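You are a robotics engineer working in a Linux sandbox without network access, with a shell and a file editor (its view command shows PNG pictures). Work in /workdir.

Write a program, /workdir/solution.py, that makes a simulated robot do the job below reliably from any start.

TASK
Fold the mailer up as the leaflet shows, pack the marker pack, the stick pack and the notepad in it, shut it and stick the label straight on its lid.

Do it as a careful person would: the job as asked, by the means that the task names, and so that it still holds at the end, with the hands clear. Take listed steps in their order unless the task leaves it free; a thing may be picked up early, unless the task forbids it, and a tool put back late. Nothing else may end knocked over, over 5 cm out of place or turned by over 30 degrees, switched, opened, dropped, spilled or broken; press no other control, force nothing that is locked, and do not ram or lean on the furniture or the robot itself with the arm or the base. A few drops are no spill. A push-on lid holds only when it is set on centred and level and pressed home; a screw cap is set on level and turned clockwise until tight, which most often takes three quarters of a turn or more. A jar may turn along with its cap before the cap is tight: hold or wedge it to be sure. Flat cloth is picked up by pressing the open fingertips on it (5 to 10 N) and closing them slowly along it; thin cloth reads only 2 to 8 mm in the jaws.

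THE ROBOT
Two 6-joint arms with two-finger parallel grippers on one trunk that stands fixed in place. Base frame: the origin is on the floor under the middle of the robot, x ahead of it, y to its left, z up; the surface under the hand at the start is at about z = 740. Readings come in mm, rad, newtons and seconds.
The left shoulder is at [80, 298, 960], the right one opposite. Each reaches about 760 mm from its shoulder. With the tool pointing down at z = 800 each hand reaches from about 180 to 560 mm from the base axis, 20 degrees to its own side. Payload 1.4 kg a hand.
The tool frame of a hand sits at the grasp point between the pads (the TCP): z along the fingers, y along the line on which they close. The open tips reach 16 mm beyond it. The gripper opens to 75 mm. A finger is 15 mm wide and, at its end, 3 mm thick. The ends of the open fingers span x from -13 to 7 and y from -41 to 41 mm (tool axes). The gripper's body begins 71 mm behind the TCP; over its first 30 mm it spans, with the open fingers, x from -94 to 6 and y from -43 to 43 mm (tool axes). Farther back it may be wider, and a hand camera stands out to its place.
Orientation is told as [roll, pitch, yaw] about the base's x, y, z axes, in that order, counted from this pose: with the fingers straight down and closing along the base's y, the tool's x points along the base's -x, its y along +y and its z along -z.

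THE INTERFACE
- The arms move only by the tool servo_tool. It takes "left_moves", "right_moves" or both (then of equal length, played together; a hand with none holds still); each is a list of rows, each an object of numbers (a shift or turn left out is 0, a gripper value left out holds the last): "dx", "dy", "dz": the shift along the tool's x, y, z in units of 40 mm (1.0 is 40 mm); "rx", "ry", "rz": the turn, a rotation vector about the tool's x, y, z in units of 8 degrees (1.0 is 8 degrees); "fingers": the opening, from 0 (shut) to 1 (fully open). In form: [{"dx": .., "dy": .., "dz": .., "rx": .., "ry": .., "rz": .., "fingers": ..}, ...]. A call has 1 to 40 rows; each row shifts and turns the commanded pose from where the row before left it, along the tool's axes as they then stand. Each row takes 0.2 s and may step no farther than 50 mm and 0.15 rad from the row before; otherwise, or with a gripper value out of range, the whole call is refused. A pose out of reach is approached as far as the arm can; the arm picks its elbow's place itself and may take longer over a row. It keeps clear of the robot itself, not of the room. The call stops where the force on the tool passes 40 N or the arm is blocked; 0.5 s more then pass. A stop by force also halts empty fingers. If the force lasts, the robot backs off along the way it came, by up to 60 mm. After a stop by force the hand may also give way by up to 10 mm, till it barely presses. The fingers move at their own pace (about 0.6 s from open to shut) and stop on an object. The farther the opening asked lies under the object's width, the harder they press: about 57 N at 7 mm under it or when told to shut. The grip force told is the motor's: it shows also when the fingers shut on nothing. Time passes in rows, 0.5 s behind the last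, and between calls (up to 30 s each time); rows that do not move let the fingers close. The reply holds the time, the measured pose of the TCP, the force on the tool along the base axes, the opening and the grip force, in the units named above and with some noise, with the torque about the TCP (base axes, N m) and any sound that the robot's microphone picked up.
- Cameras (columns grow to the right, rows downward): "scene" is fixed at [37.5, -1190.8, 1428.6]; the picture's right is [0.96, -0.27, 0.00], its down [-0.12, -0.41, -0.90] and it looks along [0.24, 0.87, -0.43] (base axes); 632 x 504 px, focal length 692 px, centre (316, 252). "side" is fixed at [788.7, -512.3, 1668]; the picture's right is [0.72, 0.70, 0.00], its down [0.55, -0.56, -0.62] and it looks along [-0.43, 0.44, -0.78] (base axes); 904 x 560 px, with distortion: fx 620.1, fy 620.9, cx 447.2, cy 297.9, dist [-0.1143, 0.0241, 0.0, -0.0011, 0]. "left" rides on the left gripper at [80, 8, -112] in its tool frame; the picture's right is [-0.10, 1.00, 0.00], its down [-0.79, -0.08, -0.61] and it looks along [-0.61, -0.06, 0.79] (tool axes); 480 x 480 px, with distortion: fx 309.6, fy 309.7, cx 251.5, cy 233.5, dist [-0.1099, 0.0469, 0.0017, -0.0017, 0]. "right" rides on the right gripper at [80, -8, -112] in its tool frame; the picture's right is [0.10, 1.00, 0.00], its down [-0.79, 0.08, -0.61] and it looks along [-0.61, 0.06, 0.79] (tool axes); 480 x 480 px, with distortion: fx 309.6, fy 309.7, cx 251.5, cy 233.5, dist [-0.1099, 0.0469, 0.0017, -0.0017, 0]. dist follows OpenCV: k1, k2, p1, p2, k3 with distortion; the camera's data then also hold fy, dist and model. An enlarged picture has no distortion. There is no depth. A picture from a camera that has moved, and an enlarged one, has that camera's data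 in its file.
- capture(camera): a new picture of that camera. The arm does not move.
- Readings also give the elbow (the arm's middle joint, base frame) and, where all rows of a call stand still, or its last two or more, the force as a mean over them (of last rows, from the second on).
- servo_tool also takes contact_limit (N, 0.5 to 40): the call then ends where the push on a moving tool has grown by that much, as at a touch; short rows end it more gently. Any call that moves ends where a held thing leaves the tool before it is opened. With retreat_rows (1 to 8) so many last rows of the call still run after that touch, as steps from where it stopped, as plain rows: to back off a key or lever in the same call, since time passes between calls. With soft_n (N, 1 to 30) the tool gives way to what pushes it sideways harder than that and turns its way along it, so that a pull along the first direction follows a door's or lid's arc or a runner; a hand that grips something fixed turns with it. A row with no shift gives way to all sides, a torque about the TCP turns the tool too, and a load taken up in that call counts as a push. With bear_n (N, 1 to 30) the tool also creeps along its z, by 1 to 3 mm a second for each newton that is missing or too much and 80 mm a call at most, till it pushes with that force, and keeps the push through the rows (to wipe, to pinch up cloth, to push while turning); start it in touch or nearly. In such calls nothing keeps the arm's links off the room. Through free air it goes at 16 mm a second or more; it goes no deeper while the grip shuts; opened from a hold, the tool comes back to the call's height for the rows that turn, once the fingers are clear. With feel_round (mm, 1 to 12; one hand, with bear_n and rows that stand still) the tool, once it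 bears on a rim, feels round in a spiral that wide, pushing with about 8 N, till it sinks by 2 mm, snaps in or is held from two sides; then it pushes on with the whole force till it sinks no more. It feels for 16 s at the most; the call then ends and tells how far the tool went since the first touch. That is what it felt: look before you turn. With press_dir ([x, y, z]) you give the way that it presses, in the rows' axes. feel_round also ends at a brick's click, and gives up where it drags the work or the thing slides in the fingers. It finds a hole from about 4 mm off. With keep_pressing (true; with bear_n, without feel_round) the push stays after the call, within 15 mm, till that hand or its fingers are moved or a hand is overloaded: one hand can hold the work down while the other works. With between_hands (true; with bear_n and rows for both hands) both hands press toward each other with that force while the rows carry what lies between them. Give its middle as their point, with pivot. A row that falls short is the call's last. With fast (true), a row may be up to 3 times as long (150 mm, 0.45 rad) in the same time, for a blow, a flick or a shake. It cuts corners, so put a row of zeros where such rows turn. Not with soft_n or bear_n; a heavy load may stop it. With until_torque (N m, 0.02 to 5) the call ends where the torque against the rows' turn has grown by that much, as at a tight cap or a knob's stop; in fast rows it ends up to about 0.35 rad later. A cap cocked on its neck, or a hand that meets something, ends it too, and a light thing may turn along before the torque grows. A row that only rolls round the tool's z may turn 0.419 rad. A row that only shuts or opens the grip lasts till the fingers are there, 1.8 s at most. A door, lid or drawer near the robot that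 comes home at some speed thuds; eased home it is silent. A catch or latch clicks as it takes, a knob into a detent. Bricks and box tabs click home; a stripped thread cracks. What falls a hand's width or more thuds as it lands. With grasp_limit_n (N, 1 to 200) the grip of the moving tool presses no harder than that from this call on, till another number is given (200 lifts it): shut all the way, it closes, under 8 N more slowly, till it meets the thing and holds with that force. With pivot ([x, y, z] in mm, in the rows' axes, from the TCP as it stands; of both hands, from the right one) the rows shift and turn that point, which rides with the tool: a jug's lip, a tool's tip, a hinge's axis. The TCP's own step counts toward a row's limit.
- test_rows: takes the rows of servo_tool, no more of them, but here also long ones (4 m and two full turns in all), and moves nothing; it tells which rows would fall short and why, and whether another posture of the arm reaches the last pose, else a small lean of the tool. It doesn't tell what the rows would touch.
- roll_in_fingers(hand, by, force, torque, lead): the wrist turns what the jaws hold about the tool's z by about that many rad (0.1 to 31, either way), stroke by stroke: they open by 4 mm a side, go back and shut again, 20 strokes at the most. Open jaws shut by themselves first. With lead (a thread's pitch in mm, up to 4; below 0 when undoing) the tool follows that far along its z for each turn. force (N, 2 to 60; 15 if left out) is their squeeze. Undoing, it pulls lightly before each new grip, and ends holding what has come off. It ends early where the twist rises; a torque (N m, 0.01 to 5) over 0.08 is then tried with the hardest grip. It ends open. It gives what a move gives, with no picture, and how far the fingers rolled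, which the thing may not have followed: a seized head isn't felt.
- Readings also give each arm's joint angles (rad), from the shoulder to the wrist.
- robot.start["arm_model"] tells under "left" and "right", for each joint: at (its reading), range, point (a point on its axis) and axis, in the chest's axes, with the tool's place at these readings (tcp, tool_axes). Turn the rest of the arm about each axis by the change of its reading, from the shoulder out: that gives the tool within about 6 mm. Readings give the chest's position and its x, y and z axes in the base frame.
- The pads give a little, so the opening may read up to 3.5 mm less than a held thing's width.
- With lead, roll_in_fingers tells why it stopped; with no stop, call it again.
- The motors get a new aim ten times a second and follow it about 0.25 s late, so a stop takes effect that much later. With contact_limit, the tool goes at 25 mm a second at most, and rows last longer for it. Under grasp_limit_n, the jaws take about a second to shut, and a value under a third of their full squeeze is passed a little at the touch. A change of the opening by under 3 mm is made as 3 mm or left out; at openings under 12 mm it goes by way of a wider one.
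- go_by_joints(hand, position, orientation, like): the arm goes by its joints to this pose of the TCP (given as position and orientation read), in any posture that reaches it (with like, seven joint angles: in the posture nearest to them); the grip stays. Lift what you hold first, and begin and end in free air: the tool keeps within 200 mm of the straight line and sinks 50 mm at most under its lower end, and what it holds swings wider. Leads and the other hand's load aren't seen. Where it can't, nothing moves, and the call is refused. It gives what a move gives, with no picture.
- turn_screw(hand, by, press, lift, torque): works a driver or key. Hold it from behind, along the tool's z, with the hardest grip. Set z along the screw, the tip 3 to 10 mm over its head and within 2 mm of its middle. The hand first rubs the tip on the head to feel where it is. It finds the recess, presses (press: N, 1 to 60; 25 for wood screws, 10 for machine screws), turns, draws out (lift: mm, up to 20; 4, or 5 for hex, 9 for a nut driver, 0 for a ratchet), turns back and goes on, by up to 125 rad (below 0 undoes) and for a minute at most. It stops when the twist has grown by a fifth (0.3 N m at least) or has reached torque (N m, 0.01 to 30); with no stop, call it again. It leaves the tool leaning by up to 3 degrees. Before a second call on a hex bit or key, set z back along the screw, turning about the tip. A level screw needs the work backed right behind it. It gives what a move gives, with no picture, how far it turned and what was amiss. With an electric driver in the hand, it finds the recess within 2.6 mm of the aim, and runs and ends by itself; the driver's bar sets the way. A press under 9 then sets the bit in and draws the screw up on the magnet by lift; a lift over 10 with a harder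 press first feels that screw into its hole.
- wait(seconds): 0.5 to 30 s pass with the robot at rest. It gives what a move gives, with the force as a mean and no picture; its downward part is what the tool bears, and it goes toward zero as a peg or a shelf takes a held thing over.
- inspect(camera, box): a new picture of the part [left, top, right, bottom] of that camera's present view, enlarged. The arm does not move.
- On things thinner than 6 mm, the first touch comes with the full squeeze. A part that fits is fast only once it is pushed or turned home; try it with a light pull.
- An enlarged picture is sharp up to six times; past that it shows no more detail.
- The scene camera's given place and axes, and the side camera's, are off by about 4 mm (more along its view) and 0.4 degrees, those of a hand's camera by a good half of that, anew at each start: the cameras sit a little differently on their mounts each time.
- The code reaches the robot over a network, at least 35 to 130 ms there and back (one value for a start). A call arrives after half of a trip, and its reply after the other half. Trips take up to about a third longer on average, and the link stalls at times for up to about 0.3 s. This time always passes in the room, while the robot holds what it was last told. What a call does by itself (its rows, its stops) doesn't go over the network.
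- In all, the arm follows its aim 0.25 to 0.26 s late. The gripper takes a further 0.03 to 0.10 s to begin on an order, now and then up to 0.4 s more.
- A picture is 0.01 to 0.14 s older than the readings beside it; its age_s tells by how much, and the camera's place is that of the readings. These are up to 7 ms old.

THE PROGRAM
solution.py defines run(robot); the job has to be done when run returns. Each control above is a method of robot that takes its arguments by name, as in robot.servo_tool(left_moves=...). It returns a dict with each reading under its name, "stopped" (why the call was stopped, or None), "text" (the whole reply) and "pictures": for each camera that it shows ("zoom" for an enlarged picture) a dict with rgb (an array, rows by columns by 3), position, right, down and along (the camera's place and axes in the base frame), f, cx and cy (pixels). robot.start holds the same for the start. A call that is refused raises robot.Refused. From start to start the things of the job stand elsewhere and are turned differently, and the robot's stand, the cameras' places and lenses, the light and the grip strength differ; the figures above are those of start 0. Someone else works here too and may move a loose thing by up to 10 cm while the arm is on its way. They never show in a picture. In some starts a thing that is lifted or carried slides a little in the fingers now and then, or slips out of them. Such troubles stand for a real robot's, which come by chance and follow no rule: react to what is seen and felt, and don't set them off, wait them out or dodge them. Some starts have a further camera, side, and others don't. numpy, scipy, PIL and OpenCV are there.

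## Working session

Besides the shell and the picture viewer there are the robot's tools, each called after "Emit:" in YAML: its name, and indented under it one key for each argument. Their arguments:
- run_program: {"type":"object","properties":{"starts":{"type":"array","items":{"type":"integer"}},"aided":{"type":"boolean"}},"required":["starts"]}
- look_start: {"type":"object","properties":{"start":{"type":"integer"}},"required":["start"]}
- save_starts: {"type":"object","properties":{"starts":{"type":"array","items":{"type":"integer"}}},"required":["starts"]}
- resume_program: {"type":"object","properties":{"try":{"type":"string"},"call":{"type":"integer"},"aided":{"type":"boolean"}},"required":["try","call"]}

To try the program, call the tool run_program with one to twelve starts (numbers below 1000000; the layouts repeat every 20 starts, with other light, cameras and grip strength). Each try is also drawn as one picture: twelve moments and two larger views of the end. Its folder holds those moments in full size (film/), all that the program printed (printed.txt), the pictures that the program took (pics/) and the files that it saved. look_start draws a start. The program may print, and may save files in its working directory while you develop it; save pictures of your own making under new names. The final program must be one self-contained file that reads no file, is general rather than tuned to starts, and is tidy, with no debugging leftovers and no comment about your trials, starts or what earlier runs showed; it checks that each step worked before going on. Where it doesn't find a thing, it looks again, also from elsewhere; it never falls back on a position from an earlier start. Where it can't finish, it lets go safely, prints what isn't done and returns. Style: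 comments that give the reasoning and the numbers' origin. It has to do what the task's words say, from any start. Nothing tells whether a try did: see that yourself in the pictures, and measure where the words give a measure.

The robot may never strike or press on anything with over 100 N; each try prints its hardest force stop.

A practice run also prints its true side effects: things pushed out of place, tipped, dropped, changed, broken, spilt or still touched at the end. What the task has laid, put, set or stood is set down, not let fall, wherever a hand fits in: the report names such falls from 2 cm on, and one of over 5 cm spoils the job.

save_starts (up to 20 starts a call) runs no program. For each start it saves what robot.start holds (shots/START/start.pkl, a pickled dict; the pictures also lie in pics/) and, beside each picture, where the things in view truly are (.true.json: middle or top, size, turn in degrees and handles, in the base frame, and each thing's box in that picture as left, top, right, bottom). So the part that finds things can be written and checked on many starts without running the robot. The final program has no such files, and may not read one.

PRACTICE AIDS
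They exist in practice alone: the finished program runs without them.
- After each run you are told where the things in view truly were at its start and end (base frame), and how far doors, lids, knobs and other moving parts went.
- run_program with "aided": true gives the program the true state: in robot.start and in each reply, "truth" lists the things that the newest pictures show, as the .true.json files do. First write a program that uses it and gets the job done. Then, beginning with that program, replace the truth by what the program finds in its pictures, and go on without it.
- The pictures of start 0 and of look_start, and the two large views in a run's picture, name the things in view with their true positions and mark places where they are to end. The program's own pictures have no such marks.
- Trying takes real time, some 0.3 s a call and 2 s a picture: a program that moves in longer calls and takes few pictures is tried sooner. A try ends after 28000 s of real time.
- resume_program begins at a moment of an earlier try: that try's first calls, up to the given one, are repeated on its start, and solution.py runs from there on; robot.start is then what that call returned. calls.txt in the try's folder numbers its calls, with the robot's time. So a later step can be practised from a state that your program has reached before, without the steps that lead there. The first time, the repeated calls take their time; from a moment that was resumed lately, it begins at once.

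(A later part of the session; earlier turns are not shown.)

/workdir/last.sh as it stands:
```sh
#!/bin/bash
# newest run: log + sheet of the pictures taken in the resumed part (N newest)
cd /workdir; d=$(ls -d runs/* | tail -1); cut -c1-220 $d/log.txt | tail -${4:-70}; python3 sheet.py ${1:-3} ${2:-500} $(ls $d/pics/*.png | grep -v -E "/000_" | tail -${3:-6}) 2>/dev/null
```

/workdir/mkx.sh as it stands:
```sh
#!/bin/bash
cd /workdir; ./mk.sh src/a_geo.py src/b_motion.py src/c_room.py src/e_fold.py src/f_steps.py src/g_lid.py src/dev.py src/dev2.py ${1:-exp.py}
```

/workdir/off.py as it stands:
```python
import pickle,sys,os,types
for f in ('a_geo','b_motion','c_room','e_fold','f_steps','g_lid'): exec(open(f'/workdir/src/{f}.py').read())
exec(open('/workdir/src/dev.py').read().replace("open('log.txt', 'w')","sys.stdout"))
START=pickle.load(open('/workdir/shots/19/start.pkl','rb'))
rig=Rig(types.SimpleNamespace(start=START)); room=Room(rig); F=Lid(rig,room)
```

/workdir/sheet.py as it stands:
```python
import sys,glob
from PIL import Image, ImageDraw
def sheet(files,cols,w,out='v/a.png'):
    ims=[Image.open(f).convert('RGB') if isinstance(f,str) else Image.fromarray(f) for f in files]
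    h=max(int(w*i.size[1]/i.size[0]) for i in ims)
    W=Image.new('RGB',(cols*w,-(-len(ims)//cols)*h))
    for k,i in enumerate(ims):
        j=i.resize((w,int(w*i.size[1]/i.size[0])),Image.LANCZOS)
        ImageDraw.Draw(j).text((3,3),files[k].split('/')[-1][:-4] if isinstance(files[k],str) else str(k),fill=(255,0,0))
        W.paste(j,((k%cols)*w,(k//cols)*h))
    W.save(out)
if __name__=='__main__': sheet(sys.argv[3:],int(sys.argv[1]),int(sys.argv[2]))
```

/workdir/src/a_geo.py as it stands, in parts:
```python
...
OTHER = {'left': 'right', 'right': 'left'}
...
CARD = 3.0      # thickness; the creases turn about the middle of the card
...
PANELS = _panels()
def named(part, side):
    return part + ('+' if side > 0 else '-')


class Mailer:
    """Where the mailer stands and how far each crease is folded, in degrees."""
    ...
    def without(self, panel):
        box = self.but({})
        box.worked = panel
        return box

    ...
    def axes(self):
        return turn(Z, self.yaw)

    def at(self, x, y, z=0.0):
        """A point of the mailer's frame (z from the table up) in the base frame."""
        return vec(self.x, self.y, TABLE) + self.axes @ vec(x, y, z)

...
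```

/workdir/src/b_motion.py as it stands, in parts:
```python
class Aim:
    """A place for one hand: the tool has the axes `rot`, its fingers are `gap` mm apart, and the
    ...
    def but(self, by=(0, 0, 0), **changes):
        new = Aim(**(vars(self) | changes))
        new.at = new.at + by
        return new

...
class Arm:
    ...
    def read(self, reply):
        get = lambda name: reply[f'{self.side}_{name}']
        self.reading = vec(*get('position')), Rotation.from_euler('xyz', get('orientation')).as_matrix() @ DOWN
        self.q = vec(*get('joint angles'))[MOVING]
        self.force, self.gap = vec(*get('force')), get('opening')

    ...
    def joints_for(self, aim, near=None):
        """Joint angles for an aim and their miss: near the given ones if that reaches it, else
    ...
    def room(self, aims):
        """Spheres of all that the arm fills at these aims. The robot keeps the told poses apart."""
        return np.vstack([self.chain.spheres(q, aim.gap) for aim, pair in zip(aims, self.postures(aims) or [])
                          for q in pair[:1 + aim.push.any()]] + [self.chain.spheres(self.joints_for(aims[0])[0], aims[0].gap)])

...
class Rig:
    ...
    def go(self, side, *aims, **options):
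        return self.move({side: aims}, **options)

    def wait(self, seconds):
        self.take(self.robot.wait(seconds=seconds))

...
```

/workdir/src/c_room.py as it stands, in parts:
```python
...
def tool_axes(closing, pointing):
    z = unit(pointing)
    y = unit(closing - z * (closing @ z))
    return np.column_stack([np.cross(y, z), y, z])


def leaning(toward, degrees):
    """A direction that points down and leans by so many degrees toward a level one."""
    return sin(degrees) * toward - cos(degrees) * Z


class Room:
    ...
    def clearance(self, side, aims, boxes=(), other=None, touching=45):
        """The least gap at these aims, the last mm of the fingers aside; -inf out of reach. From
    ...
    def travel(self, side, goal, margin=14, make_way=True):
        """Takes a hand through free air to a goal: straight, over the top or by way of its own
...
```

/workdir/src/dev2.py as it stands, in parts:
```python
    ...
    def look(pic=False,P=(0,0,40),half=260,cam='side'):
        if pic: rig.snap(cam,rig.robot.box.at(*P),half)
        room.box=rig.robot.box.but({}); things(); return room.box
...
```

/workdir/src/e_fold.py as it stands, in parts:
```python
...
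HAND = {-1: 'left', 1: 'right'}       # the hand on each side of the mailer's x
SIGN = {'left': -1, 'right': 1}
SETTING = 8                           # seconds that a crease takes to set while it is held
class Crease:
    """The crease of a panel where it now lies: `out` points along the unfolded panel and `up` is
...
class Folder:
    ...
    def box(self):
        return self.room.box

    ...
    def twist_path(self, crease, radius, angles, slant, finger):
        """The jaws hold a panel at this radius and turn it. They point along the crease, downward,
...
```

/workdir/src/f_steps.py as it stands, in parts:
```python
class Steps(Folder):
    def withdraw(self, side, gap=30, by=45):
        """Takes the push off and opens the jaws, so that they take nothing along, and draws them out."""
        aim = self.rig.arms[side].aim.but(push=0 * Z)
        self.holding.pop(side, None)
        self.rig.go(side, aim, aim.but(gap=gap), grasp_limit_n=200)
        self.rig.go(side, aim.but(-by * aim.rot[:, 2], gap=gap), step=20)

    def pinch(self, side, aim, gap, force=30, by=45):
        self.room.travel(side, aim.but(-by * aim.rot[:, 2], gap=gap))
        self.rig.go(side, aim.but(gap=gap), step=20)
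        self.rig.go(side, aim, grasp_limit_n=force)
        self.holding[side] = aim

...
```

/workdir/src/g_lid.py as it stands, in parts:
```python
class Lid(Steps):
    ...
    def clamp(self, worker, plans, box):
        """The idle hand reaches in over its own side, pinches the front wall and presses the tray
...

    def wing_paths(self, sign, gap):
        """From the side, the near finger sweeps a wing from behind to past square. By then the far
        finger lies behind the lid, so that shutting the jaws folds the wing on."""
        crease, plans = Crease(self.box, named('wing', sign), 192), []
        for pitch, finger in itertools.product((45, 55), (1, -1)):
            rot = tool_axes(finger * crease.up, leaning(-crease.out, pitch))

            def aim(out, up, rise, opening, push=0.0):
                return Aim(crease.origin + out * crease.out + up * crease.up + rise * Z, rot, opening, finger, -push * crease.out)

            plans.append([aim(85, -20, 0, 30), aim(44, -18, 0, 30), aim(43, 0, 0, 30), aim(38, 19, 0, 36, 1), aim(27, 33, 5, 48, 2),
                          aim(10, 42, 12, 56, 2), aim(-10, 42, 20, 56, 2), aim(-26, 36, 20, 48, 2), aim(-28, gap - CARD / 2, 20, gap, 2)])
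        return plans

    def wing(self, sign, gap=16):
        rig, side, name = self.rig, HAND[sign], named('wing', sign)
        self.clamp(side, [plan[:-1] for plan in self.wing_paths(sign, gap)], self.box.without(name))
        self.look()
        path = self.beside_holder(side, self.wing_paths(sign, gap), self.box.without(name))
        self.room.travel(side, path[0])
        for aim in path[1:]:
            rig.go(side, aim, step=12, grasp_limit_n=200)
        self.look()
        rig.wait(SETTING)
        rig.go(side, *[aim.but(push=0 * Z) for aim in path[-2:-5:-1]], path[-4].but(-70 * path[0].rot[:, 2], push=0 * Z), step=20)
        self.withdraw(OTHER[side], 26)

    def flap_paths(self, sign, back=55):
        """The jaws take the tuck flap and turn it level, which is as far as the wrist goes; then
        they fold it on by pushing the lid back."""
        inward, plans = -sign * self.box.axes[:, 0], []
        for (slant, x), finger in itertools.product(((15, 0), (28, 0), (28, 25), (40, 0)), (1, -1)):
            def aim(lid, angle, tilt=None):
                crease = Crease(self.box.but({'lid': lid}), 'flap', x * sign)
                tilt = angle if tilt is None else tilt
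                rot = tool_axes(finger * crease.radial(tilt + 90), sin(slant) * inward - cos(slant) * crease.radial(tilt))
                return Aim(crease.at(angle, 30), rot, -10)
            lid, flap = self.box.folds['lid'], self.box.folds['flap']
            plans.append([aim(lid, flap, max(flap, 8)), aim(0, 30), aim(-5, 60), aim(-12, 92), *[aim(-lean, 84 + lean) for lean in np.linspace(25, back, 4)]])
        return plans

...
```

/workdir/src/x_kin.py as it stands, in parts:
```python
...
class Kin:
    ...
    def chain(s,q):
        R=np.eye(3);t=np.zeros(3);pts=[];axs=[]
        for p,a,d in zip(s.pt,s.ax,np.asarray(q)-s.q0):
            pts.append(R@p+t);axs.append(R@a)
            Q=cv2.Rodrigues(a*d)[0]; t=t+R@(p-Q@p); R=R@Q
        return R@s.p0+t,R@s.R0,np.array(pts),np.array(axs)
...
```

View /workdir/v/a.png

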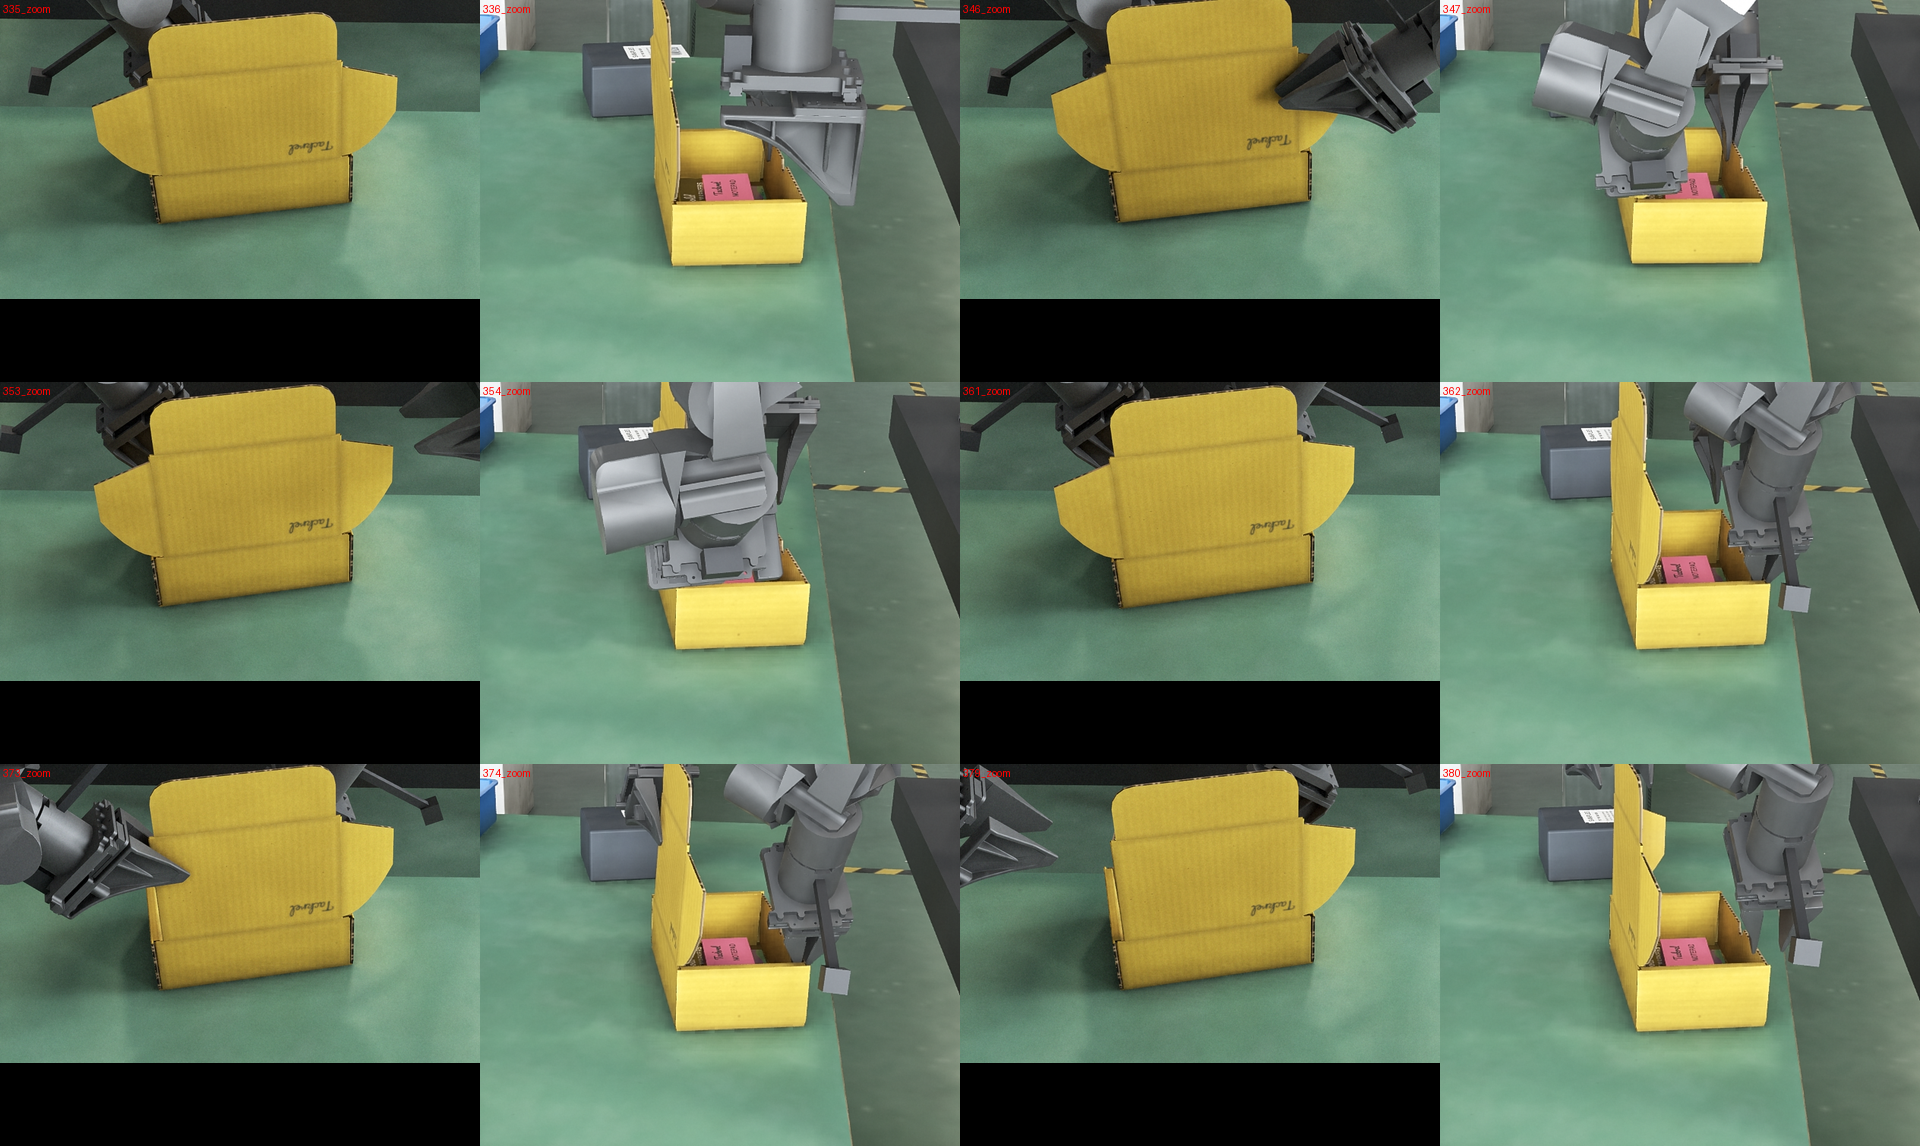

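```bash
cd /workdir; python3 - <<'EOF'
s=open('src/g_lid.py').read()
a=s.index("    def wing_paths"); b=s.index("    def wing(")
s=s[:a]+'''    def wing_paths(self, sign, gap):
        """From the side, the near finger sweeps a wing from behind to past square. By then the far
        finger lies behind the lid, so that shutting the jaws folds the wing on. The sweep is low,
        with the blade's straight edge up, or the lid's crease would give way first."""
        crease, plans = Crease(self.box, named('wing', sign), 182), []
        for pitch in (45, 55, 62):
            rot = tool_axes(sign * crease.up, leaning(-crease.out, pitch))

            def aim(out, up, rise, opening, push=0.0):
                return Aim(crease.origin + out * crease.out + up * crease.up + rise * Z, rot, opening, sign, -push * crease.out)

            plans.append([aim(85, -20, 0, 30), aim(43, -18, 0, 30), aim(42, 0, 0, 30), aim(37, 20, 0, 36, 1), aim(26, 33, 5, 48, 2),
                          aim(10, 42, 14, 56, 2), aim(-10, 42, 28, 56, 2), aim(-26, 36, 34, 48, 2), aim(-28, gap - CARD / 2, 34, gap, 2)])
        return plans

'''+s[b:]
s=s.replace("def wing(self, sign, gap=16)","def wing(self, sign, gap=18)")
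open('src/g_lid.py','w').write(s)
EOF
cat > t1.py <<'EOF'
from off import *
folds={k:90 for k in PANELS if k[:4] not in('base','lid','flap','wing')}
for (bx,by) in ((385,45),(385,-20),(385,140),(365,0),(405,100)):
    room.box=Mailer(bx,by,-90,folds)
    for sign in (-1,1):
        out=[]
        for p in F.wing_paths(sign,17):
            c=[room.clearance(HAND[sign],[a],[room.box.without(named('wing',sign))]) for a in p]
            out.append(' '.join('%.0f'%v for v in c))
        print(bx,by,sign,' | '.join(out))
EOF
python3 t1.py; ./mkx.sh
```

```text
385 45 -1 76 35 34 36 26 17 14 11 1 | 88 46 45 46 35 23 15 11 1 | 84 54 52 52 42 28 18 11 1
385 45 1 76 35 34 36 26 17 14 11 1 | 88 46 45 46 35 23 15 11 1 | 84 54 52 52 42 28 18 11 1
385 -20 -1 76 35 34 36 26 17 14 11 1 | 88 46 45 46 35 23 15 11 1 | 84 54 52 52 42 28 18 11 1
385 -20 1 76 35 34 36 26 17 14 11 1 | 88 46 45 46 35 23 15 11 1 | 84 54 52 52 42 28 18 11 1
385 140 -1 76 35 34 36 26 17 14 11 1 | -inf 46 45 46 35 23 15 11 1 | -inf -inf -inf -inf -inf 28 18 11 1
385 140 1 76 35 34 36 26 17 14 11 1 | 88 46 45 46 35 23 15 11 1 | 84 54 52 52 42 28 18 11 1
365 0 -1 76 35 34 36 26 17 14 11 1 | 88 46 45 46 35 23 15 11 1 | 84 54 52 52 42 28 18 11 1
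365 0 1 76 35 34 36 26 17 14 11 1 | 88 46 45 46 35 23 15 11 1 | 84 54 52 52 42 28 18 11 1
405 100 -1 76 35 34 36 26 17 14 11 1 | 88 46 45 46 35 23 15 11 1 | -inf 54 52 52 42 28 18 11 1
405 100 1 76 35 34 36 26 17 14 11 1 | 88 46 45 46 35 23 15 11 1 | 84 54 52 52 42 28 18 11 1
built
```

Emit:
resume_program:
  try: "060_start19"
  call: 276
  aided: true

```text
start 19: the program ran to its end; ended at 605 s after 51 calls; force stops 0; side effects: none; picture: runs/067_start19/film.png
truly, at the start (base frame, mm): mailer middle [441.0, 41.0, 741.0], turned -94.0 degrees; marker pack middle [404.0, 420.0, 750.0], turned 45.0 degrees; mailer inside top [445.0, 41.0, 743.0], turned -94.0 degrees; stick pack middle [544.0, 448.0, 750.0], turned 0.0 degrees; notepad middle [583.0, 337.0, 749.0], turned 23.0 degrees; label middle [503.0, -336.0, 815.0], turned -74.0 degrees; mailer right front ear middle [337.0, -81.0, 741.0], turned to -0.0 degrees (shut 90.0, open 0.0); mailer front wall middle [345.0, 48.0, 741.0], turned to 0.0 degrees (shut 90.0, open 0.0); mailer right outer wall middle [432.0, -95.0, 741.0], turned to 0.0 degrees (shut 90.0, open 0.0); mailer right wall top middle [429.0, -131.0, 741.0], turned to 0.0 degrees (shut 90.0, open 0.0); mailer right inner wall middle [427.0, -166.0, 741.0], turned to 0.0 degrees (shut 90.0, open 0.0); mailer left front ear middle [355.0, 176.0, 741.0], turned to -0.0 degrees (shut 90.0, open 0.0); mailer right back ear middle [527.0, -94.0, 741.0], turned to 0.0 degrees (shut 90.0, open 0.0); mailer back wall middle [538.0, 34.0, 741.0], turned to -0.0 degrees (shut 90.0, open 0.0); mailer left outer wall middle [451.0, 177.0, 741.0], turned to 0.0 degrees (shut 90.0, open 0.0); mailer left wall top middle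 [453.0, 212.0, 741.0], turned to 0.0 degrees (shut 90.0, open 0.0)
truly, at the end (base frame, mm): mailer middle [391.0, 57.0, 741.0], turned -74.0 degrees; marker pack middle [414.0, 71.0, 753.0], turned -77.0 degrees; mailer inside top [395.0, 59.0, 743.0], turned -74.0 degrees; stick pack middle [363.0, 58.0, 753.0], turned -77.0 degrees; notepad middle [385.0, 64.0, 773.0], turned -78.0 degrees; label middle [503.0, -336.0, 815.0], turned -74.0 degrees; mailer left front ear middle [330.0, 144.0, 772.0], turned to 89.6 degrees (shut 90.0, open 0.0); mailer left wall top middle [363.0, 154.0, 807.0], turned to 86.9 degrees (shut 90.0, open 0.0); mailer left inner wall middle [364.0, 150.0, 775.0], turned to 92.5 degrees (shut 90.0, open 0.0); mailer left outer wall middle [362.0, 157.0, 774.0], turned to 89.6 degrees (shut 90.0, open 0.0); mailer right lid wing middle [457.0, -25.0, 870.0], turned to 76.6 degrees (shut 90.0, open 0.0); mailer front wall middle [331.0, 40.0, 774.0], turned to 91.1 degrees (shut 90.0, open 0.0); mailer left lid wing middle [415.0, 185.0, 870.0], turned to 12.3 degrees (shut 90.0, open 0.0); mailer right wall top middle [419.0, -39.0, 806.0], turned to 91.1 degrees (shut 90.0, open 0.0); mailer lid middle [453.0, 75.0, 869.0], turned to -0.9 degrees (shut 90.0, open 0.0); mailer right outer wall middle [420.0, -42.0, 774.0], turned to 89.6 degrees (shut 90.0, open 0.0)
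truly, parts that move: mailer right front ear turns from 90 (shut) to 0 (open) degrees: -0 at the start, -0 to 89.6 on the way, 89.6 at the end; mailer front wall turns from 90 (shut) to 0 (open) degrees: 0 at the start, 0 to 91.2 on the way, 91.1 at the end; mailer right outer wall turns from 90 (shut) to 0 (open) degrees: 0 at the start, 0 to 89.6 on the way, 89.6 at the end; mailer right wall top turns from 90 (shut) to 0 (open) degrees: 0 at the start, 0 to 91.2 on the way, 91.1 at the end; mailer right inner wall turns from 90 (shut) to 0 (open) degrees: 0 at the start, 0 to 88.2 on the way, 88.2 at the end; mailer left front ear turns from 90 (shut) to 0 (open) degrees: -0 at the start, -0 to 89.6 on the way, 89.6 at the end; mailer right back ear turns from 90 (shut) to 0 (open) degrees: 0 at the start, 0 to 89.6 on the way, 89.6 at the end; mailer back wall turns from 90 (shut) to 0 (open) degrees: -0 at the start, -0 to 91.1 on the way, 90.5 at the end
```

```bash
cd /workdir; ./last.sh 4 480 12 70 | grep -v snap | cut -c1-140
```

```text
#277  r(89,-65,83) e(1,0,-1) F(1,-4,0) o27    > at=(390,47,-80,0) front=89 back=89 lid=-1 flap=-1 frontE+=90 backE+=90 outer+=90 top+=91 inn
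#278  r(66,-67,44) e(4,-3,-3) F(0,-1,1) o27    > 
#279  r(66,-69,43) e(4,-1,-4) F(1,-4,3) o3    > at=(392,48,-79,0)
#280  r(66,-69,43) e(4,-1,-5) F(1,-2,1) o3    > 
#281  r(66,-69,42) e(4,-1,-5) F(2,1,11) o3    > 
#282  r(67,-69,42) e(5,-2,-6) F(-1,2,11) o3    > 
best [2] room -2
#285  l(-179,89,117) e(-2,2,-2) F(1,-4,1) o30    > 
#286  l(-134,83,119) e(1,-1,0) F(-1,4,-1) o30    > 
#287  l(-134,68,119) e(1,1,-1) F(-2,5,-1) o30    > back=90 lid=1 wing-=2
#288  l(-131,52,119) e(-2,6,-2) F(-3,5,0) o36    > at=(392,48,-79,1) lid=4 wing-=11
#289  l(-122,42,122) e(-4,8,-4) F(-4,6,-1) o47    > at=(392,48,-79,2) front=91 lid=6 wing-=20
#290  l(-110,37,128) e(-6,12,-7) F(-6,7,-1) o56    > at=(392,47,-79,3) lid=9 wing-=31
#291  l(-89,42,144) e(-5,19,-5) F(-5,7,0) o56    > at=(393,47,-80,3) lid=10 wing-=16
#292  l(-69,44,153) e(-1,13,-1) F(-3,3,-2) o48    > at=(392,47,-79,3) lid=11
#293  l(-64,59,154) e(1,9,0) F(-1,-3,1) o18    > at=(392,47,-79,2) front=90 lid=5
#297  l(-161,36,168) e(-1,1,0) F(2,-3,0) o56    > at=(386,50,-77,0) front=89 back=91 lid=1 wing-=12
#298  r(66,-68,44) e(4,-3,-4) F(0,3,-1) o25    > at=(387,50,-77,0)
#299  r(89,-69,84) e(1,-2,0) F(0,0,-1) o25    > 
=== saved k1 at call 301: [387,50,-77] front=89 back=91 lid=1 frontE+=90 backE+=90 outer+=90 top+=91 inner+=88 frontE-=90 backE-=90 outer-=9
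#302  l(-88,-64,84) e(0,0,0) F(-2,-2,1) o26    > 
#303  l(-65,-65,47) e(-3,-1,0) F(-2,-1,0) o26    > 
#304  l(-64,-63,48) e(0,3,1) F(-1,-2,1) o3    > at=(390,50,-76,0) front=91
#305  l(-64,-63,47) e(0,3,0) F(-1,-1,1) o3    > 
#306  l(-65,-64,46) e(-1,2,0) F(0,0,13) o3    > 
#307  l(-65,-64,46) e(-2,2,-2) F(0,0,4) o3    > at=(390,51,-76,0)
best [0] room 2
#311  r(177,80,117) e(-1,-3,-3) F(-1,-8,0) o28    > at=(389,51,-76,0)
#312  r(136,79,115) e(0,-1,-5) F(1,8,0) o28    > 
#313  r(134,64,115) e(-1,2,-4) F(1,7,0) o28    > lid=5 wing+=6
#314  r(129,48,115) e(0,5,-3) F(2,7,0) o36    > lid=12 wing+=10
#315  r(117,43,122) e(0,10,-2) F(4,9,1) o48    > at=(388,50,-77,0) wing+=16
#316  r(107,37,126) e(5,13,-6) F(7,2,-2) o56    > at=(387,50,-77,1) wing+=42
#317  r(96,39,140) e(12,17,-6) F(10,3,-2) o56   the left forearm leant on something, up to 4 N > at=(388,52,-76,3) lid=11 flap=-2 wing+=50
#318  r(75,22,147) e(3,2,-5) F(2,-6,-1) o48    > at=(392,57,-74,3) lid=-1 flap=-1 wing+=108
#319  r(75,40,148) e(4,1,-5) F(3,-5,-1) o18    > lid=2 flap=0 wing+=130
#323  r(158,13,180) e(0,2,-1) F(0,-7,-2) o56    > at=(391,57,-74,2) back=90 lid=-1 wing+=77
#324  l(-64,-65,49) e(-4,2,1) F(-2,-2,1) o26    > at=(391,57,-74,0)
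#325  l(-84,-64,86) e(1,1,1) F(1,0,-2) o26    > 
=== saved k at call 327: [391,57,-74] front=91 back=90 frontE+=90 backE+=90 outer+=90 top+=91 inner+=88 wing+=77 frontE-=90 backE-=90 outer-
```

```bash
cd /workdir
python3 - <<'EOF'
s=open('src/g_lid.py').read()
a=s.index("    def wing_paths"); b=s.index("    def flap_paths")
s=s[:a]+'''    def wing_twist(self, sign, pitch=45):
        crease, start = Crease(self.box, named('wing', sign), 207), self.box.folds[named('wing', sign)]
        return self.twist_path(crease, 38, np.linspace(start, 100, 9), pitch, -sign)

    def wing_squeeze(self, sign, gap=18, pitch=45):
        """From the side, the near finger ploughs a half-folded wing on past square. By then the far
        finger lies behind the lid, so that shutting the jaws folds the wing on."""
        crease = Crease(self.box, named('wing', sign), 198)
        rot = tool_axes(-sign * crease.up, leaning(-crease.out, pitch))

        def aim(out, up, rise, opening, push=0.0):
            return Aim(crease.origin + out * crease.out + up * crease.up + rise * Z, rot, opening, -sign, -push * crease.out)

        return [aim(75, 28, 0, 50), aim(36, 30, 0, 50), aim(22, 40, 0, 56, 2), aim(6, 44, 6, 58, 2), aim(-12, 42, 14, 58, 2),
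                aim(-26, 36, 14, 48, 2), aim(-28, gap - CARD / 2, 14, gap, 2)]

    def wing(self, sign):
        rig, side, name = self.rig, HAND[sign], named('wing', sign)
        self.clamp(side, [self.wing_twist(sign) + self.wing_squeeze(sign)[:-1]], self.box.without(name))
        self.look()
        path = self.wing_twist(sign)
        self.pinch(side, path[0], 36, 30)
        rig.go(side, *path[1:], step=20)
        rig.wait(4)
        rig.go(side, *path[-2:-5:-1], step=20)
        self.withdraw(side)
        self.look()
        path = self.wing_squeeze(sign)
        self.room.travel(side, path[0])
        for aim in path[1:]:
            rig.go(side, aim, step=12)
        rig.wait(SETTING)
        rig.go(side, *[aim.but(push=0 * Z) for aim in path[-2:-5:-1]], path[-4].but(-70 * path[0].rot[:, 2], push=0 * Z), step=20)
        self.withdraw(OTHER[side], 26)

'''+s[b:]
open('src/g_lid.py','w').write(s)
EOF
cat > t1.py <<'EOF'
from off import *
folds={k:90 for k in PANELS if k[:4] not in('base','lid','flap','wing')}
for (bx,by) in ((385,45),(385,-20),(385,140),(365,0),(405,100)):
    room.box=Mailer(bx,by,-90,folds)
    for sign in (-1,1):
        out=[]
        for p in (F.wing_twist(sign,35),F.wing_twist(sign),F.wing_squeeze(sign)):
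            c=[room.clearance(HAND[sign],[a],[room.box.without(named('wing',sign))]) for a in p]
            out.append(' '.join('%.0f'%v for v in c))
        side=OTHER[HAND[sign]]; (across, ahead, _) = room.box.axes.T
        holds = [[Aim(room.box.at(SIGN[side] * x, -64.5, 47), tool_axes(finger * ahead, leaning(-SIGN[side] * across, pitch)), 26)]
                 for x, pitch in ((62, 35), (46, 48), (28, 60)) for finger in (1, -1)]
        o=rig.arms[HAND[sign]].room(F.wing_twist(sign))
        print(bx,by,sign,' | '.join(out),'holds',[round(max(-99,room.clearance(side,h,[room.box.without('front')],o))) for h in holds])
EOF
python3 t1.py; ./mkx.sh
```

```text
385 45 -1 48 48 -inf -inf -inf -inf -inf -inf -inf | 53 53 -inf -inf -inf -inf -inf -inf -inf | 105 67 53 38 25 13 3 holds [-99, 12, -99, 11, -99, 8]
385 45 1 48 -inf -inf -inf -inf -inf -inf -inf -inf | 53 -inf -inf -inf -inf -inf -inf -inf -inf | 105 67 53 38 25 13 3 holds [12, -1, 11, -10, 8, -11]
385 -20 -1 48 -inf -inf -inf -inf -inf -inf -inf -inf | 53 -inf -inf -inf -inf -inf -inf -inf -inf | 105 67 53 38 25 13 3 holds [-1, 12, -10, 11, -99, 8]
385 -20 1 48 48 -inf -inf -inf -inf -inf -inf -inf | 53 53 -inf -inf -inf -inf -inf -inf -inf | 105 67 53 38 25 13 3 holds [12, -99, 11, -99, 8, -99]
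385 140 -1 48 48 47 -inf -inf -inf -inf -inf -inf | 53 53 53 -inf -inf -inf -inf -inf -inf | 105 67 53 38 25 13 3 holds [-99, 12, -99, 10, -99, 8]
385 140 1 -inf -inf -inf -inf -inf -inf -inf -inf 36 | -inf -inf -inf -inf -inf -inf -inf -inf -inf | 105 -inf -inf -inf -inf -inf -inf holds [12, -1, 11, -10, 8, -11]
365 0 -1 48 48 -inf -inf -inf -inf -inf -inf -inf | 53 53 -inf -inf -inf -inf -inf -inf -inf | 105 67 53 38 25 13 3 holds [-99, 12, -99, 11, -99, 8]
365 0 1 48 48 -inf -inf -inf -inf -inf -inf -inf | 53 53 -inf -inf -inf -inf -inf -inf -inf | 105 67 53 38 25 13 3 holds [12, -99, 11, -99, 8, -99]
405 100 -1 48 48 47 -inf -inf -inf -inf -inf -inf | 53 53 53 -inf -inf -inf -inf -inf -inf | 105 67 53 38 25 13 3 holds [-99, 12, -99, 11, -99, 8]
405 100 1 48 -inf -inf -inf -inf -inf -inf -inf -inf | 53 -inf -inf -inf -inf -inf -inf -inf -inf | 105 67 53 -inf -inf -inf -inf holds [12, -1, 11, -10, 8, -11]
built
```

```bash
cd /workdir; cat > t1.py <<'EOF'
from off import *
folds={k:90 for k in PANELS if k[:4] not in('base','lid','flap','wing')}
room.box=Mailer(385,45,-90,folds)
arm=rig.arms['left']; print(np.degrees(arm.chain.limits.T))
crease=Crease(room.box,'wing-',207)
for f in (1,-1):
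  for a in F.twist_path(crease,38,range(0,161,20),45,f):
    q,m=arm.joints_for(a); print(f,np.degrees(q),round(m),a.rot[:,0],a.rot[:,2])
EOF
python3 t1.py
```

```text
[[-148.  -88.    2.  -88.    2. -118.]
 [ 173.  118.  175.   88.  178.  118.]]
1 [-3.6 36.4 97.7 49.4 45.1 85. ] 0 [ 0.  -0.7  0.7] [-0.  -0.7 -0.7]
1 [ -2.3  20.7 124.   18.4  47.6 114.3] 0 [ 0.2 -0.7  0.7] [ 0.2 -0.7 -0.7]
1 [  3.5   9.3 143.9  -7.7  59.1 118. ] 90 [ 0.5 -0.5  0.7] [ 0.5 -0.5 -0.7]
1 [ 14.    3.9 155.8 -23.6  78.8 118. ] 181 [ 0.6 -0.4  0.7] [ 0.6 -0.4 -0.7]
1 [  34.5    4.7  153.5  -20.5  107.1 -118. ] 158 [ 0.7 -0.1  0.7] [ 0.7 -0.1 -0.7]
1 [  43.8   11.7  139.3   -1.6  124.8 -118. ] 64 [0.7 0.1 0.7] [ 0.7  0.1 -0.7]
1 [  48.4   24.6  117.6   26.5  133.8 -106.2] 0 [0.6 0.4 0.7] [ 0.6  0.4 -0.7]
1 [ 48.6  41.1  89.8  57.7 134.4 -77.9] 0 [0.5 0.5 0.7] [ 0.5  0.5 -0.7]
1 [ 46.1  61.2  53.7  88.  129.4 -55.3] 4 [0.2 0.7 0.7] [ 0.2  0.7 -0.7]
-1 [  5.6  28.6  94.9  51.   45.3 -82.1] 0 [-0.   0.7 -0.7] [-0.  -0.7 -0.7]
-1 [  7.5  16.1 114.4  24.8  51.1 -53.7] 0 [-0.2  0.7 -0.7] [ 0.2 -0.7 -0.7]
-1 [ 12.2   7.5 127.4   6.8  64.3 -28.7] 0 [-0.5  0.5 -0.7] [ 0.5 -0.5 -0.7]
-1 [ 19.6   3.3 133.5  -1.3  82.7  -7.4] 0 [-0.6  0.4 -0.7] [ 0.6 -0.4 -0.7]
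-1 [ 27.8   4.  132.6  -0.1 102.5  12.8] 0 [-0.7  0.1 -0.7] [ 0.7 -0.1 -0.7]
-1 [ 34.6   9.3 124.6  10.6 119.8  34.9] 0 [-0.7 -0.1 -0.7] [ 0.7  0.1 -0.7]
-1 [ 38.6  19.  109.8  31.2 131.2  61. ] 0 [-0.6 -0.4 -0.7] [ 0.6  0.4 -0.7]
-1 [ 39.8  32.4  88.8  58.6 135.   89.8] 0 [-0.5 -0.5 -0.7] [ 0.5  0.5 -0.7]
-1 [ 38.9  48.5  62.4  87.  132.  115.8] 0 [-0.2 -0.7 -0.7] [ 0.2  0.7 -0.7]
```

```bash
cd /workdir; cat > t1.py <<'EOF'
from off import *
folds={k:90 for k in PANELS if k[:4] not in('base','lid','flap','wing')}
for (bx,by) in ((385,45),(385,-20),(385,140)):
  room.box=Mailer(bx,by,-90,folds)
  for sign in (-1,1):
    crease=Crease(room.box,named('wing',sign),210)
    for pitch in (45,55,65):
        p=F.twist_path(crease,42,range(0,151,15),pitch,sign)
        c=[room.clearance(HAND[sign],[a],[room.box.without(named('wing',sign))],touching=0) for a in p]
        side=OTHER[HAND[sign]]; (across, ahead, _) = room.box.axes.T
        holds = [[Aim(room.box.at(SIGN[side] * x, -64.5, 47), tool_axes(finger * ahead, leaning(-SIGN[side] * across, pt)), 26)]
                 for x, pt in ((62, 35), (46, 48), (28, 60)) for finger in (1, -1)]
        hs=[]
        for n in (8,11):
            o=rig.arms[HAND[sign]].room(p[:n]); hs.append([round(max(-99,room.clearance(side,h,[room.box.without('front')],o))) for h in holds])
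        print(bx,by,sign,pitch,' '.join('%.0f'%v for v in c),hs)
EOF
python3 t1.py
```

```text
385 45 -1 45 23 23 23 23 23 22 19 15 8 0 -13 [[-99, 12, -99, 11, -99, 8], [-99, -43, -99, -44, -99, -43]]
385 45 -1 55 25 25 25 25 25 25 25 23 20 12 -6 [[-99, 12, -99, 11, -99, 8], [-99, -42, -99, -36, -99, -33]]
385 45 -1 65 24 24 24 24 24 24 24 23 19 14 -inf [[-99, 12, -99, 11, -99, 8], [-99, 12, -99, 11, -99, 8]]
385 45 1 45 23 23 23 23 23 22 19 15 8 0 -inf [[12, -1, 11, -10, 8, -11], [12, -1, 11, -10, 8, -11]]
385 45 1 55 25 25 25 25 25 25 25 23 20 12 -inf [[12, -1, 11, -10, 8, -11], [12, -1, 11, -10, 8, -11]]
385 45 1 65 24 24 24 24 24 24 24 23 19 -inf -inf [[12, -1, 11, -10, 8, -11], [12, -1, 11, -10, 8, -11]]
385 -20 -1 45 23 23 23 23 23 22 19 15 8 0 -inf [[-1, 12, -10, 11, -99, 8], [-1, 12, -10, 11, -99, 8]]
385 -20 -1 55 25 25 25 25 25 25 25 23 20 12 -inf [[-1, 12, -10, 11, -99, 8], [-1, 12, -10, 11, -99, 8]]
385 -20 -1 65 24 24 24 24 24 24 24 23 19 14 -inf [[-1, 12, -10, 11, -99, 8], [-1, 12, -10, 11, -99, 8]]
385 -20 1 45 23 23 23 23 23 22 19 15 8 0 -13 [[12, -99, 11, -99, 8, -99], [-43, -99, -44, -99, -43, -99]]
385 -20 1 55 25 25 25 25 25 25 25 23 20 12 -inf [[12, -99, 11, -99, 8, -99], [12, -99, 11, -99, 8, -99]]
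385 -20 1 65 24 24 24 24 24 24 24 23 19 14 -inf [[12, -99, 11, -99, 8, -99], [12, -99, 11, -99, 8, -99]]
385 140 -1 45 23 23 23 23 23 22 19 15 8 0 -13 [[-99, 12, -99, 10, -99, 8], [-99, -43, -99, -44, -99, -43]]
385 140 -1 55 25 25 25 25 25 25 25 23 20 12 -6 [[-99, 12, -99, 10, -99, 8], [-99, -42, -99, -36, -99, -33]]
385 140 -1 65 -inf 24 24 24 24 24 24 23 19 14 2 [[-99, 12, -99, 10, -99, 8], [-99, 12, -99, 10, -99, 8]]
385 140 1 45 23 23 23 23 23 22 19 15 8 -inf -inf [[12, -1, 11, -10, 8, -11], [12, -1, 11, -10, 8, -11]]
385 140 1 55 25 25 25 25 25 25 25 23 20 -inf -inf [[12, -1, 11, -10, 8, -11], [12, -1, 11, -10, 8, -11]]
385 140 1 65 24 24 24 24 24 24 24 23 19 -inf -inf [[12, -1, 11, -10, 8, -11], [12, -1, 11, -10, 8, -11]]
```

```bash
cd /workdir; python3 - <<'EOF'
s=open('src/g_lid.py').read()
s=s.replace("np.linspace(start, 100, 9), pitch, -sign)","np.linspace(start, 105, 9), pitch, sign)")
s=s.replace("def wing_twist(self, sign, pitch=45)","def wing_twist(self, sign, pitch=50)")
s=s.replace("def wing_squeeze(self, sign, gap=18, pitch=45)","def wing_squeeze(self, sign, gap=18, pitch=55)")
s=s.replace("rot = tool_axes(-sign * crease.up, leaning(-crease.out, pitch))","rot = tool_axes(sign * crease.up, leaning(-crease.out, pitch))")
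s=s.replace("rot, opening, -sign, -push * crease.out)","rot, opening, sign, -push * crease.out)")
s=s.replace("return [aim(75, 28, 0, 50)","return [aim(62, 28, 0, 50)")
open('src/g_lid.py','w').write(s)
EOF
./mkx.sh
```

```text
built
```

Emit:
resume_program:
  try: "060_start19"
  call: 276
  aided: true

```text
start 19: the program ran to its end; ended at 638 s after 63 calls; force stops 0; side effects: none; picture: runs/068_start19/film.png
truly, at the start (base frame, mm): mailer middle [441.0, 41.0, 741.0], turned -94.0 degrees; marker pack middle [404.0, 420.0, 750.0], turned 45.0 degrees; mailer inside top [445.0, 41.0, 743.0], turned -94.0 degrees; stick pack middle [544.0, 448.0, 750.0], turned 0.0 degrees; notepad middle [583.0, 337.0, 749.0], turned 23.0 degrees; label middle [503.0, -336.0, 815.0], turned -74.0 degrees; mailer right front ear middle [337.0, -81.0, 741.0], turned to -0.0 degrees (shut 90.0, open 0.0); mailer front wall middle [345.0, 48.0, 741.0], turned to 0.0 degrees (shut 90.0, open 0.0); mailer right outer wall middle [432.0, -95.0, 741.0], turned to 0.0 degrees (shut 90.0, open 0.0); mailer right wall top middle [429.0, -131.0, 741.0], turned to 0.0 degrees (shut 90.0, open 0.0); mailer right inner wall middle [427.0, -166.0, 741.0], turned to 0.0 degrees (shut 90.0, open 0.0); mailer left front ear middle [355.0, 176.0, 741.0], turned to -0.0 degrees (shut 90.0, open 0.0); mailer right back ear middle [527.0, -94.0, 741.0], turned to 0.0 degrees (shut 90.0, open 0.0); mailer back wall middle [538.0, 34.0, 741.0], turned to -0.0 degrees (shut 90.0, open 0.0); mailer left outer wall middle [451.0, 177.0, 741.0], turned to 0.0 degrees (shut 90.0, open 0.0); mailer left wall top middle [453.0, 212.0, 741.0], turned to 0.0 degrees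 (shut 90.0, open 0.0)
truly, at the end (base frame, mm): mailer middle [398.0, 47.0, 741.0], turned -80.0 degrees; marker pack middle [422.0, 58.0, 753.0], turned -84.0 degrees; mailer inside top [402.0, 48.0, 743.0], turned -80.0 degrees; stick pack middle [370.0, 50.0, 753.0], turned -83.0 degrees; notepad middle [393.0, 55.0, 773.0], turned -84.0 degrees; label middle [503.0, -336.0, 815.0], turned -74.0 degrees; mailer left front ear middle [346.0, 139.0, 772.0], turned to 89.6 degrees (shut 90.0, open 0.0); mailer left wall top middle [380.0, 146.0, 807.0], turned to 86.9 degrees (shut 90.0, open 0.0); mailer left inner wall middle [381.0, 142.0, 775.0], turned to 92.4 degrees (shut 90.0, open 0.0); mailer left outer wall middle [380.0, 149.0, 774.0], turned to 89.6 degrees (shut 90.0, open 0.0); mailer right lid wing middle [455.0, -35.0, 871.0], turned to 93.1 degrees (shut 90.0, open 0.0); mailer front wall middle [335.0, 36.0, 774.0], turned to 90.6 degrees (shut 90.0, open 0.0); mailer left lid wing middle [423.0, 147.0, 871.0], turned to 85.4 degrees (shut 90.0, open 0.0); mailer right wall top middle [416.0, -52.0, 806.0], turned to 91.1 degrees (shut 90.0, open 0.0); mailer right outer wall middle [416.0, -55.0, 774.0], turned to 89.6 degrees (shut 90.0, open 0.0); mailer lid middle [463.0, 59.0, 869.0], turned to -0.6 degrees (shut 90.0, open 0.0)
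truly, parts that move: mailer right front ear turns from 90 (shut) to 0 (open) degrees: -0 at the start, -0 to 89.6 on the way, 89.6 at the end; mailer front wall turns from 90 (shut) to 0 (open) degrees: 0 at the start, 0 to 91.2 on the way, 90.6 at the end; mailer right outer wall turns from 90 (shut) to 0 (open) degrees: 0 at the start, 0 to 89.6 on the way, 89.6 at the end; mailer right wall top turns from 90 (shut) to 0 (open) degrees: 0 at the start, 0 to 91.2 on the way, 91.1 at the end; mailer right inner wall turns from 90 (shut) to 0 (open) degrees: 0 at the start, 0 to 88.3 on the way, 88.3 at the end; mailer left front ear turns from 90 (shut) to 0 (open) degrees: -0 at the start, -0 to 89.6 on the way, 89.6 at the end; mailer right back ear turns from 90 (shut) to 0 (open) degrees: 0 at the start, 0 to 89.6 on the way, 89.6 at the end; mailer back wall turns from 90 (shut) to 0 (open) degrees: -0 at the start, -0 to 90.6 on the way, 89.2 at the end
```

```bash
cd /workdir; ./last.sh 4 480 12 90 | grep -v snap | cut -c1-140
```

```text
#277  r(88,-64,83) e(0,0,-1) F(1,-3,0) o27    > at=(390,47,-80,0) front=89 back=89 lid=-1 flap=-1 frontE+=90 backE+=90 outer+=90 top+=91 inn
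#278  r(66,-68,43) e(4,-3,-4) F(1,-2,1) o27    > 
#279  r(65,-69,42) e(4,-2,-5) F(1,-3,1) o3    > at=(391,47,-79,0)
#280  r(65,-69,42) e(5,-2,-5) F(0,2,3) o3    > 
#281  r(66,-69,41) e(5,-2,-6) F(4,-3,8) o3    > 
#282  r(66,-70,40) e(6,-3,-7) F(0,2,12) o2    > 
#285  l(-152,70,163) e(0,3,-1) F(1,-3,-1) o38    > at=(391,48,-79,0)
#286  l(-118,66,131) e(-1,-1,-3) F(-1,0,2) o38    > 
#287  l(-117,69,130) e(0,3,-4) F(-1,-3,0) o2    > lid=-3 wing-=2
#288  l(-82,42,139) e(5,4,4) F(0,-1,2) o2    > at=(393,47,-80,0) lid=-1 wing-=104
#290  l(-102,43,139) e(2,4,4) F(1,3,1) o2    > at=(394,47,-80,0) wing-=66
#291  l(-101,42,139) e(3,3,4) F(0,0,-1) o30    > wing-=59
#292  l(-119,10,163) e(-1,2,-2) F(2,3,0) o30    > 
#295  l(-155,42,135) e(0,2,-1) F(1,-2,0) o50    > 
#296  l(-129,38,134) e(-1,0,-2) F(-1,4,0) o50    > 
#297  l(-113,29,136) e(2,1,-1) F(-1,3,-1) o56    > lid=0 wing-=66
#298  l(-97,25,143) e(1,1,0) F(-2,4,-1) o59    > wing-=87
#299  l(-80,26,153) e(1,1,2) F(-2,-1,-2) o59    > lid=-2 wing-=110
#300  l(-66,32,151) e(1,0,0) F(-3,-1,2) o48    > lid=-3 wing-=126
#301  l(-64,54,150) e(1,3,0) F(-2,-2,2) o18    > wing-=154
#303  l(-157,26,183) e(-1,2,0) F(1,-1,-2) o58    > lid=-1 wing-=86
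#304  r(65,-69,43) e(3,0,-4) F(1,-1,0) o26    > 
#305  r(88,-70,83) e(1,-1,-1) F(0,1,-1) o26    > 
=== saved k1 at call 307: [394,47,-80] front=89 back=89 lid=-1 frontE+=90 backE+=90 outer+=90 top+=91 inner+=88 frontE-=90 backE-=90 outer-=
#308  l(-82,-67,75) e(-2,-3,-2) F(-1,0,3) o26    > 
#309  l(-47,-62,46) e(-1,2,-1) F(-1,0,2) o26    > 
#310  l(-46,-64,47) e(0,5,0) F(0,1,2) o3    > at=(398,48,-80,0) front=91
#311  l(-46,-64,47) e(-1,5,-1) F(2,3,0) o3    > 
#312  l(-46,-65,45) e(-1,4,-1) F(-1,1,9) o3    > 
#313  l(-47,-65,45) e(-2,3,-2) F(2,2,13) o3    > 
#317  r(153,65,160) e(0,-2,-3) F(1,-7,0) o35    > 
#318  r(115,64,130) e(-3,-3,-4) F(1,4,1) o35    > 
#319  r(115,66,130) e(-3,-1,-5) F(0,6,4) o2    > back=90 wing+=0
#320  r(83,37,129) e(-4,-3,-6) F(5,-2,-4) o3    > at=(399,48,-79,2) wing+=104
#322  r(101,42,129) e(1,-4,-6) F(-2,4,-3) o2    > at=(397,46,-81,1) wing+=65
#323  r(100,42,132) e(-1,-3,-3) F(-1,1,-2) o30    > at=(397,46,-80,0) front=90 wing+=59 wing-=85
#324  r(114,13,161) e(-2,-1,-3) F(-2,4,0) o30    > 
#327  r(154,37,133) e(0,-1,-3) F(-3,-5,0) o48    > front=91 back=91
#328  r(128,37,133) e(-1,0,-3) F(2,6,0) o48    > 
#329  r(111,27,134) e(-3,0,-3) F(2,6,0) o56    > lid=0 wing+=69
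#330  r(95,23,141) e(-4,1,-2) F(2,5,0) o56    > wing+=93
#331  r(79,27,151) e(-2,3,0) F(3,-3,-1) o56    > lid=-2 wing+=115
#332  r(65,30,150) e(-2,1,-1) F(2,-1,1) o48    > at=(398,47,-80,0) lid=-3 wing+=132
#333  r(63,50,148) e(-3,1,-2) F(2,-6,1) o18    > lid=-2 flap=1 wing+=157
#335  r(156,22,180) e(-1,1,-3) F(-1,-6,-1) o58    > back=89 lid=-1 wing+=93
#336  l(-47,-65,46) e(0,4,-1) F(-1,2,-3) o26    > 
#337  l(-79,-68,78) e(1,0,1) F(1,2,-3) o26    > 
=== saved k at call 339: [398,47,-80] front=91 back=89 flap=1 frontE+=90 backE+=90 outer+=90 top+=91 inner+=88 wing+=93 frontE-=90 backE-=90
```

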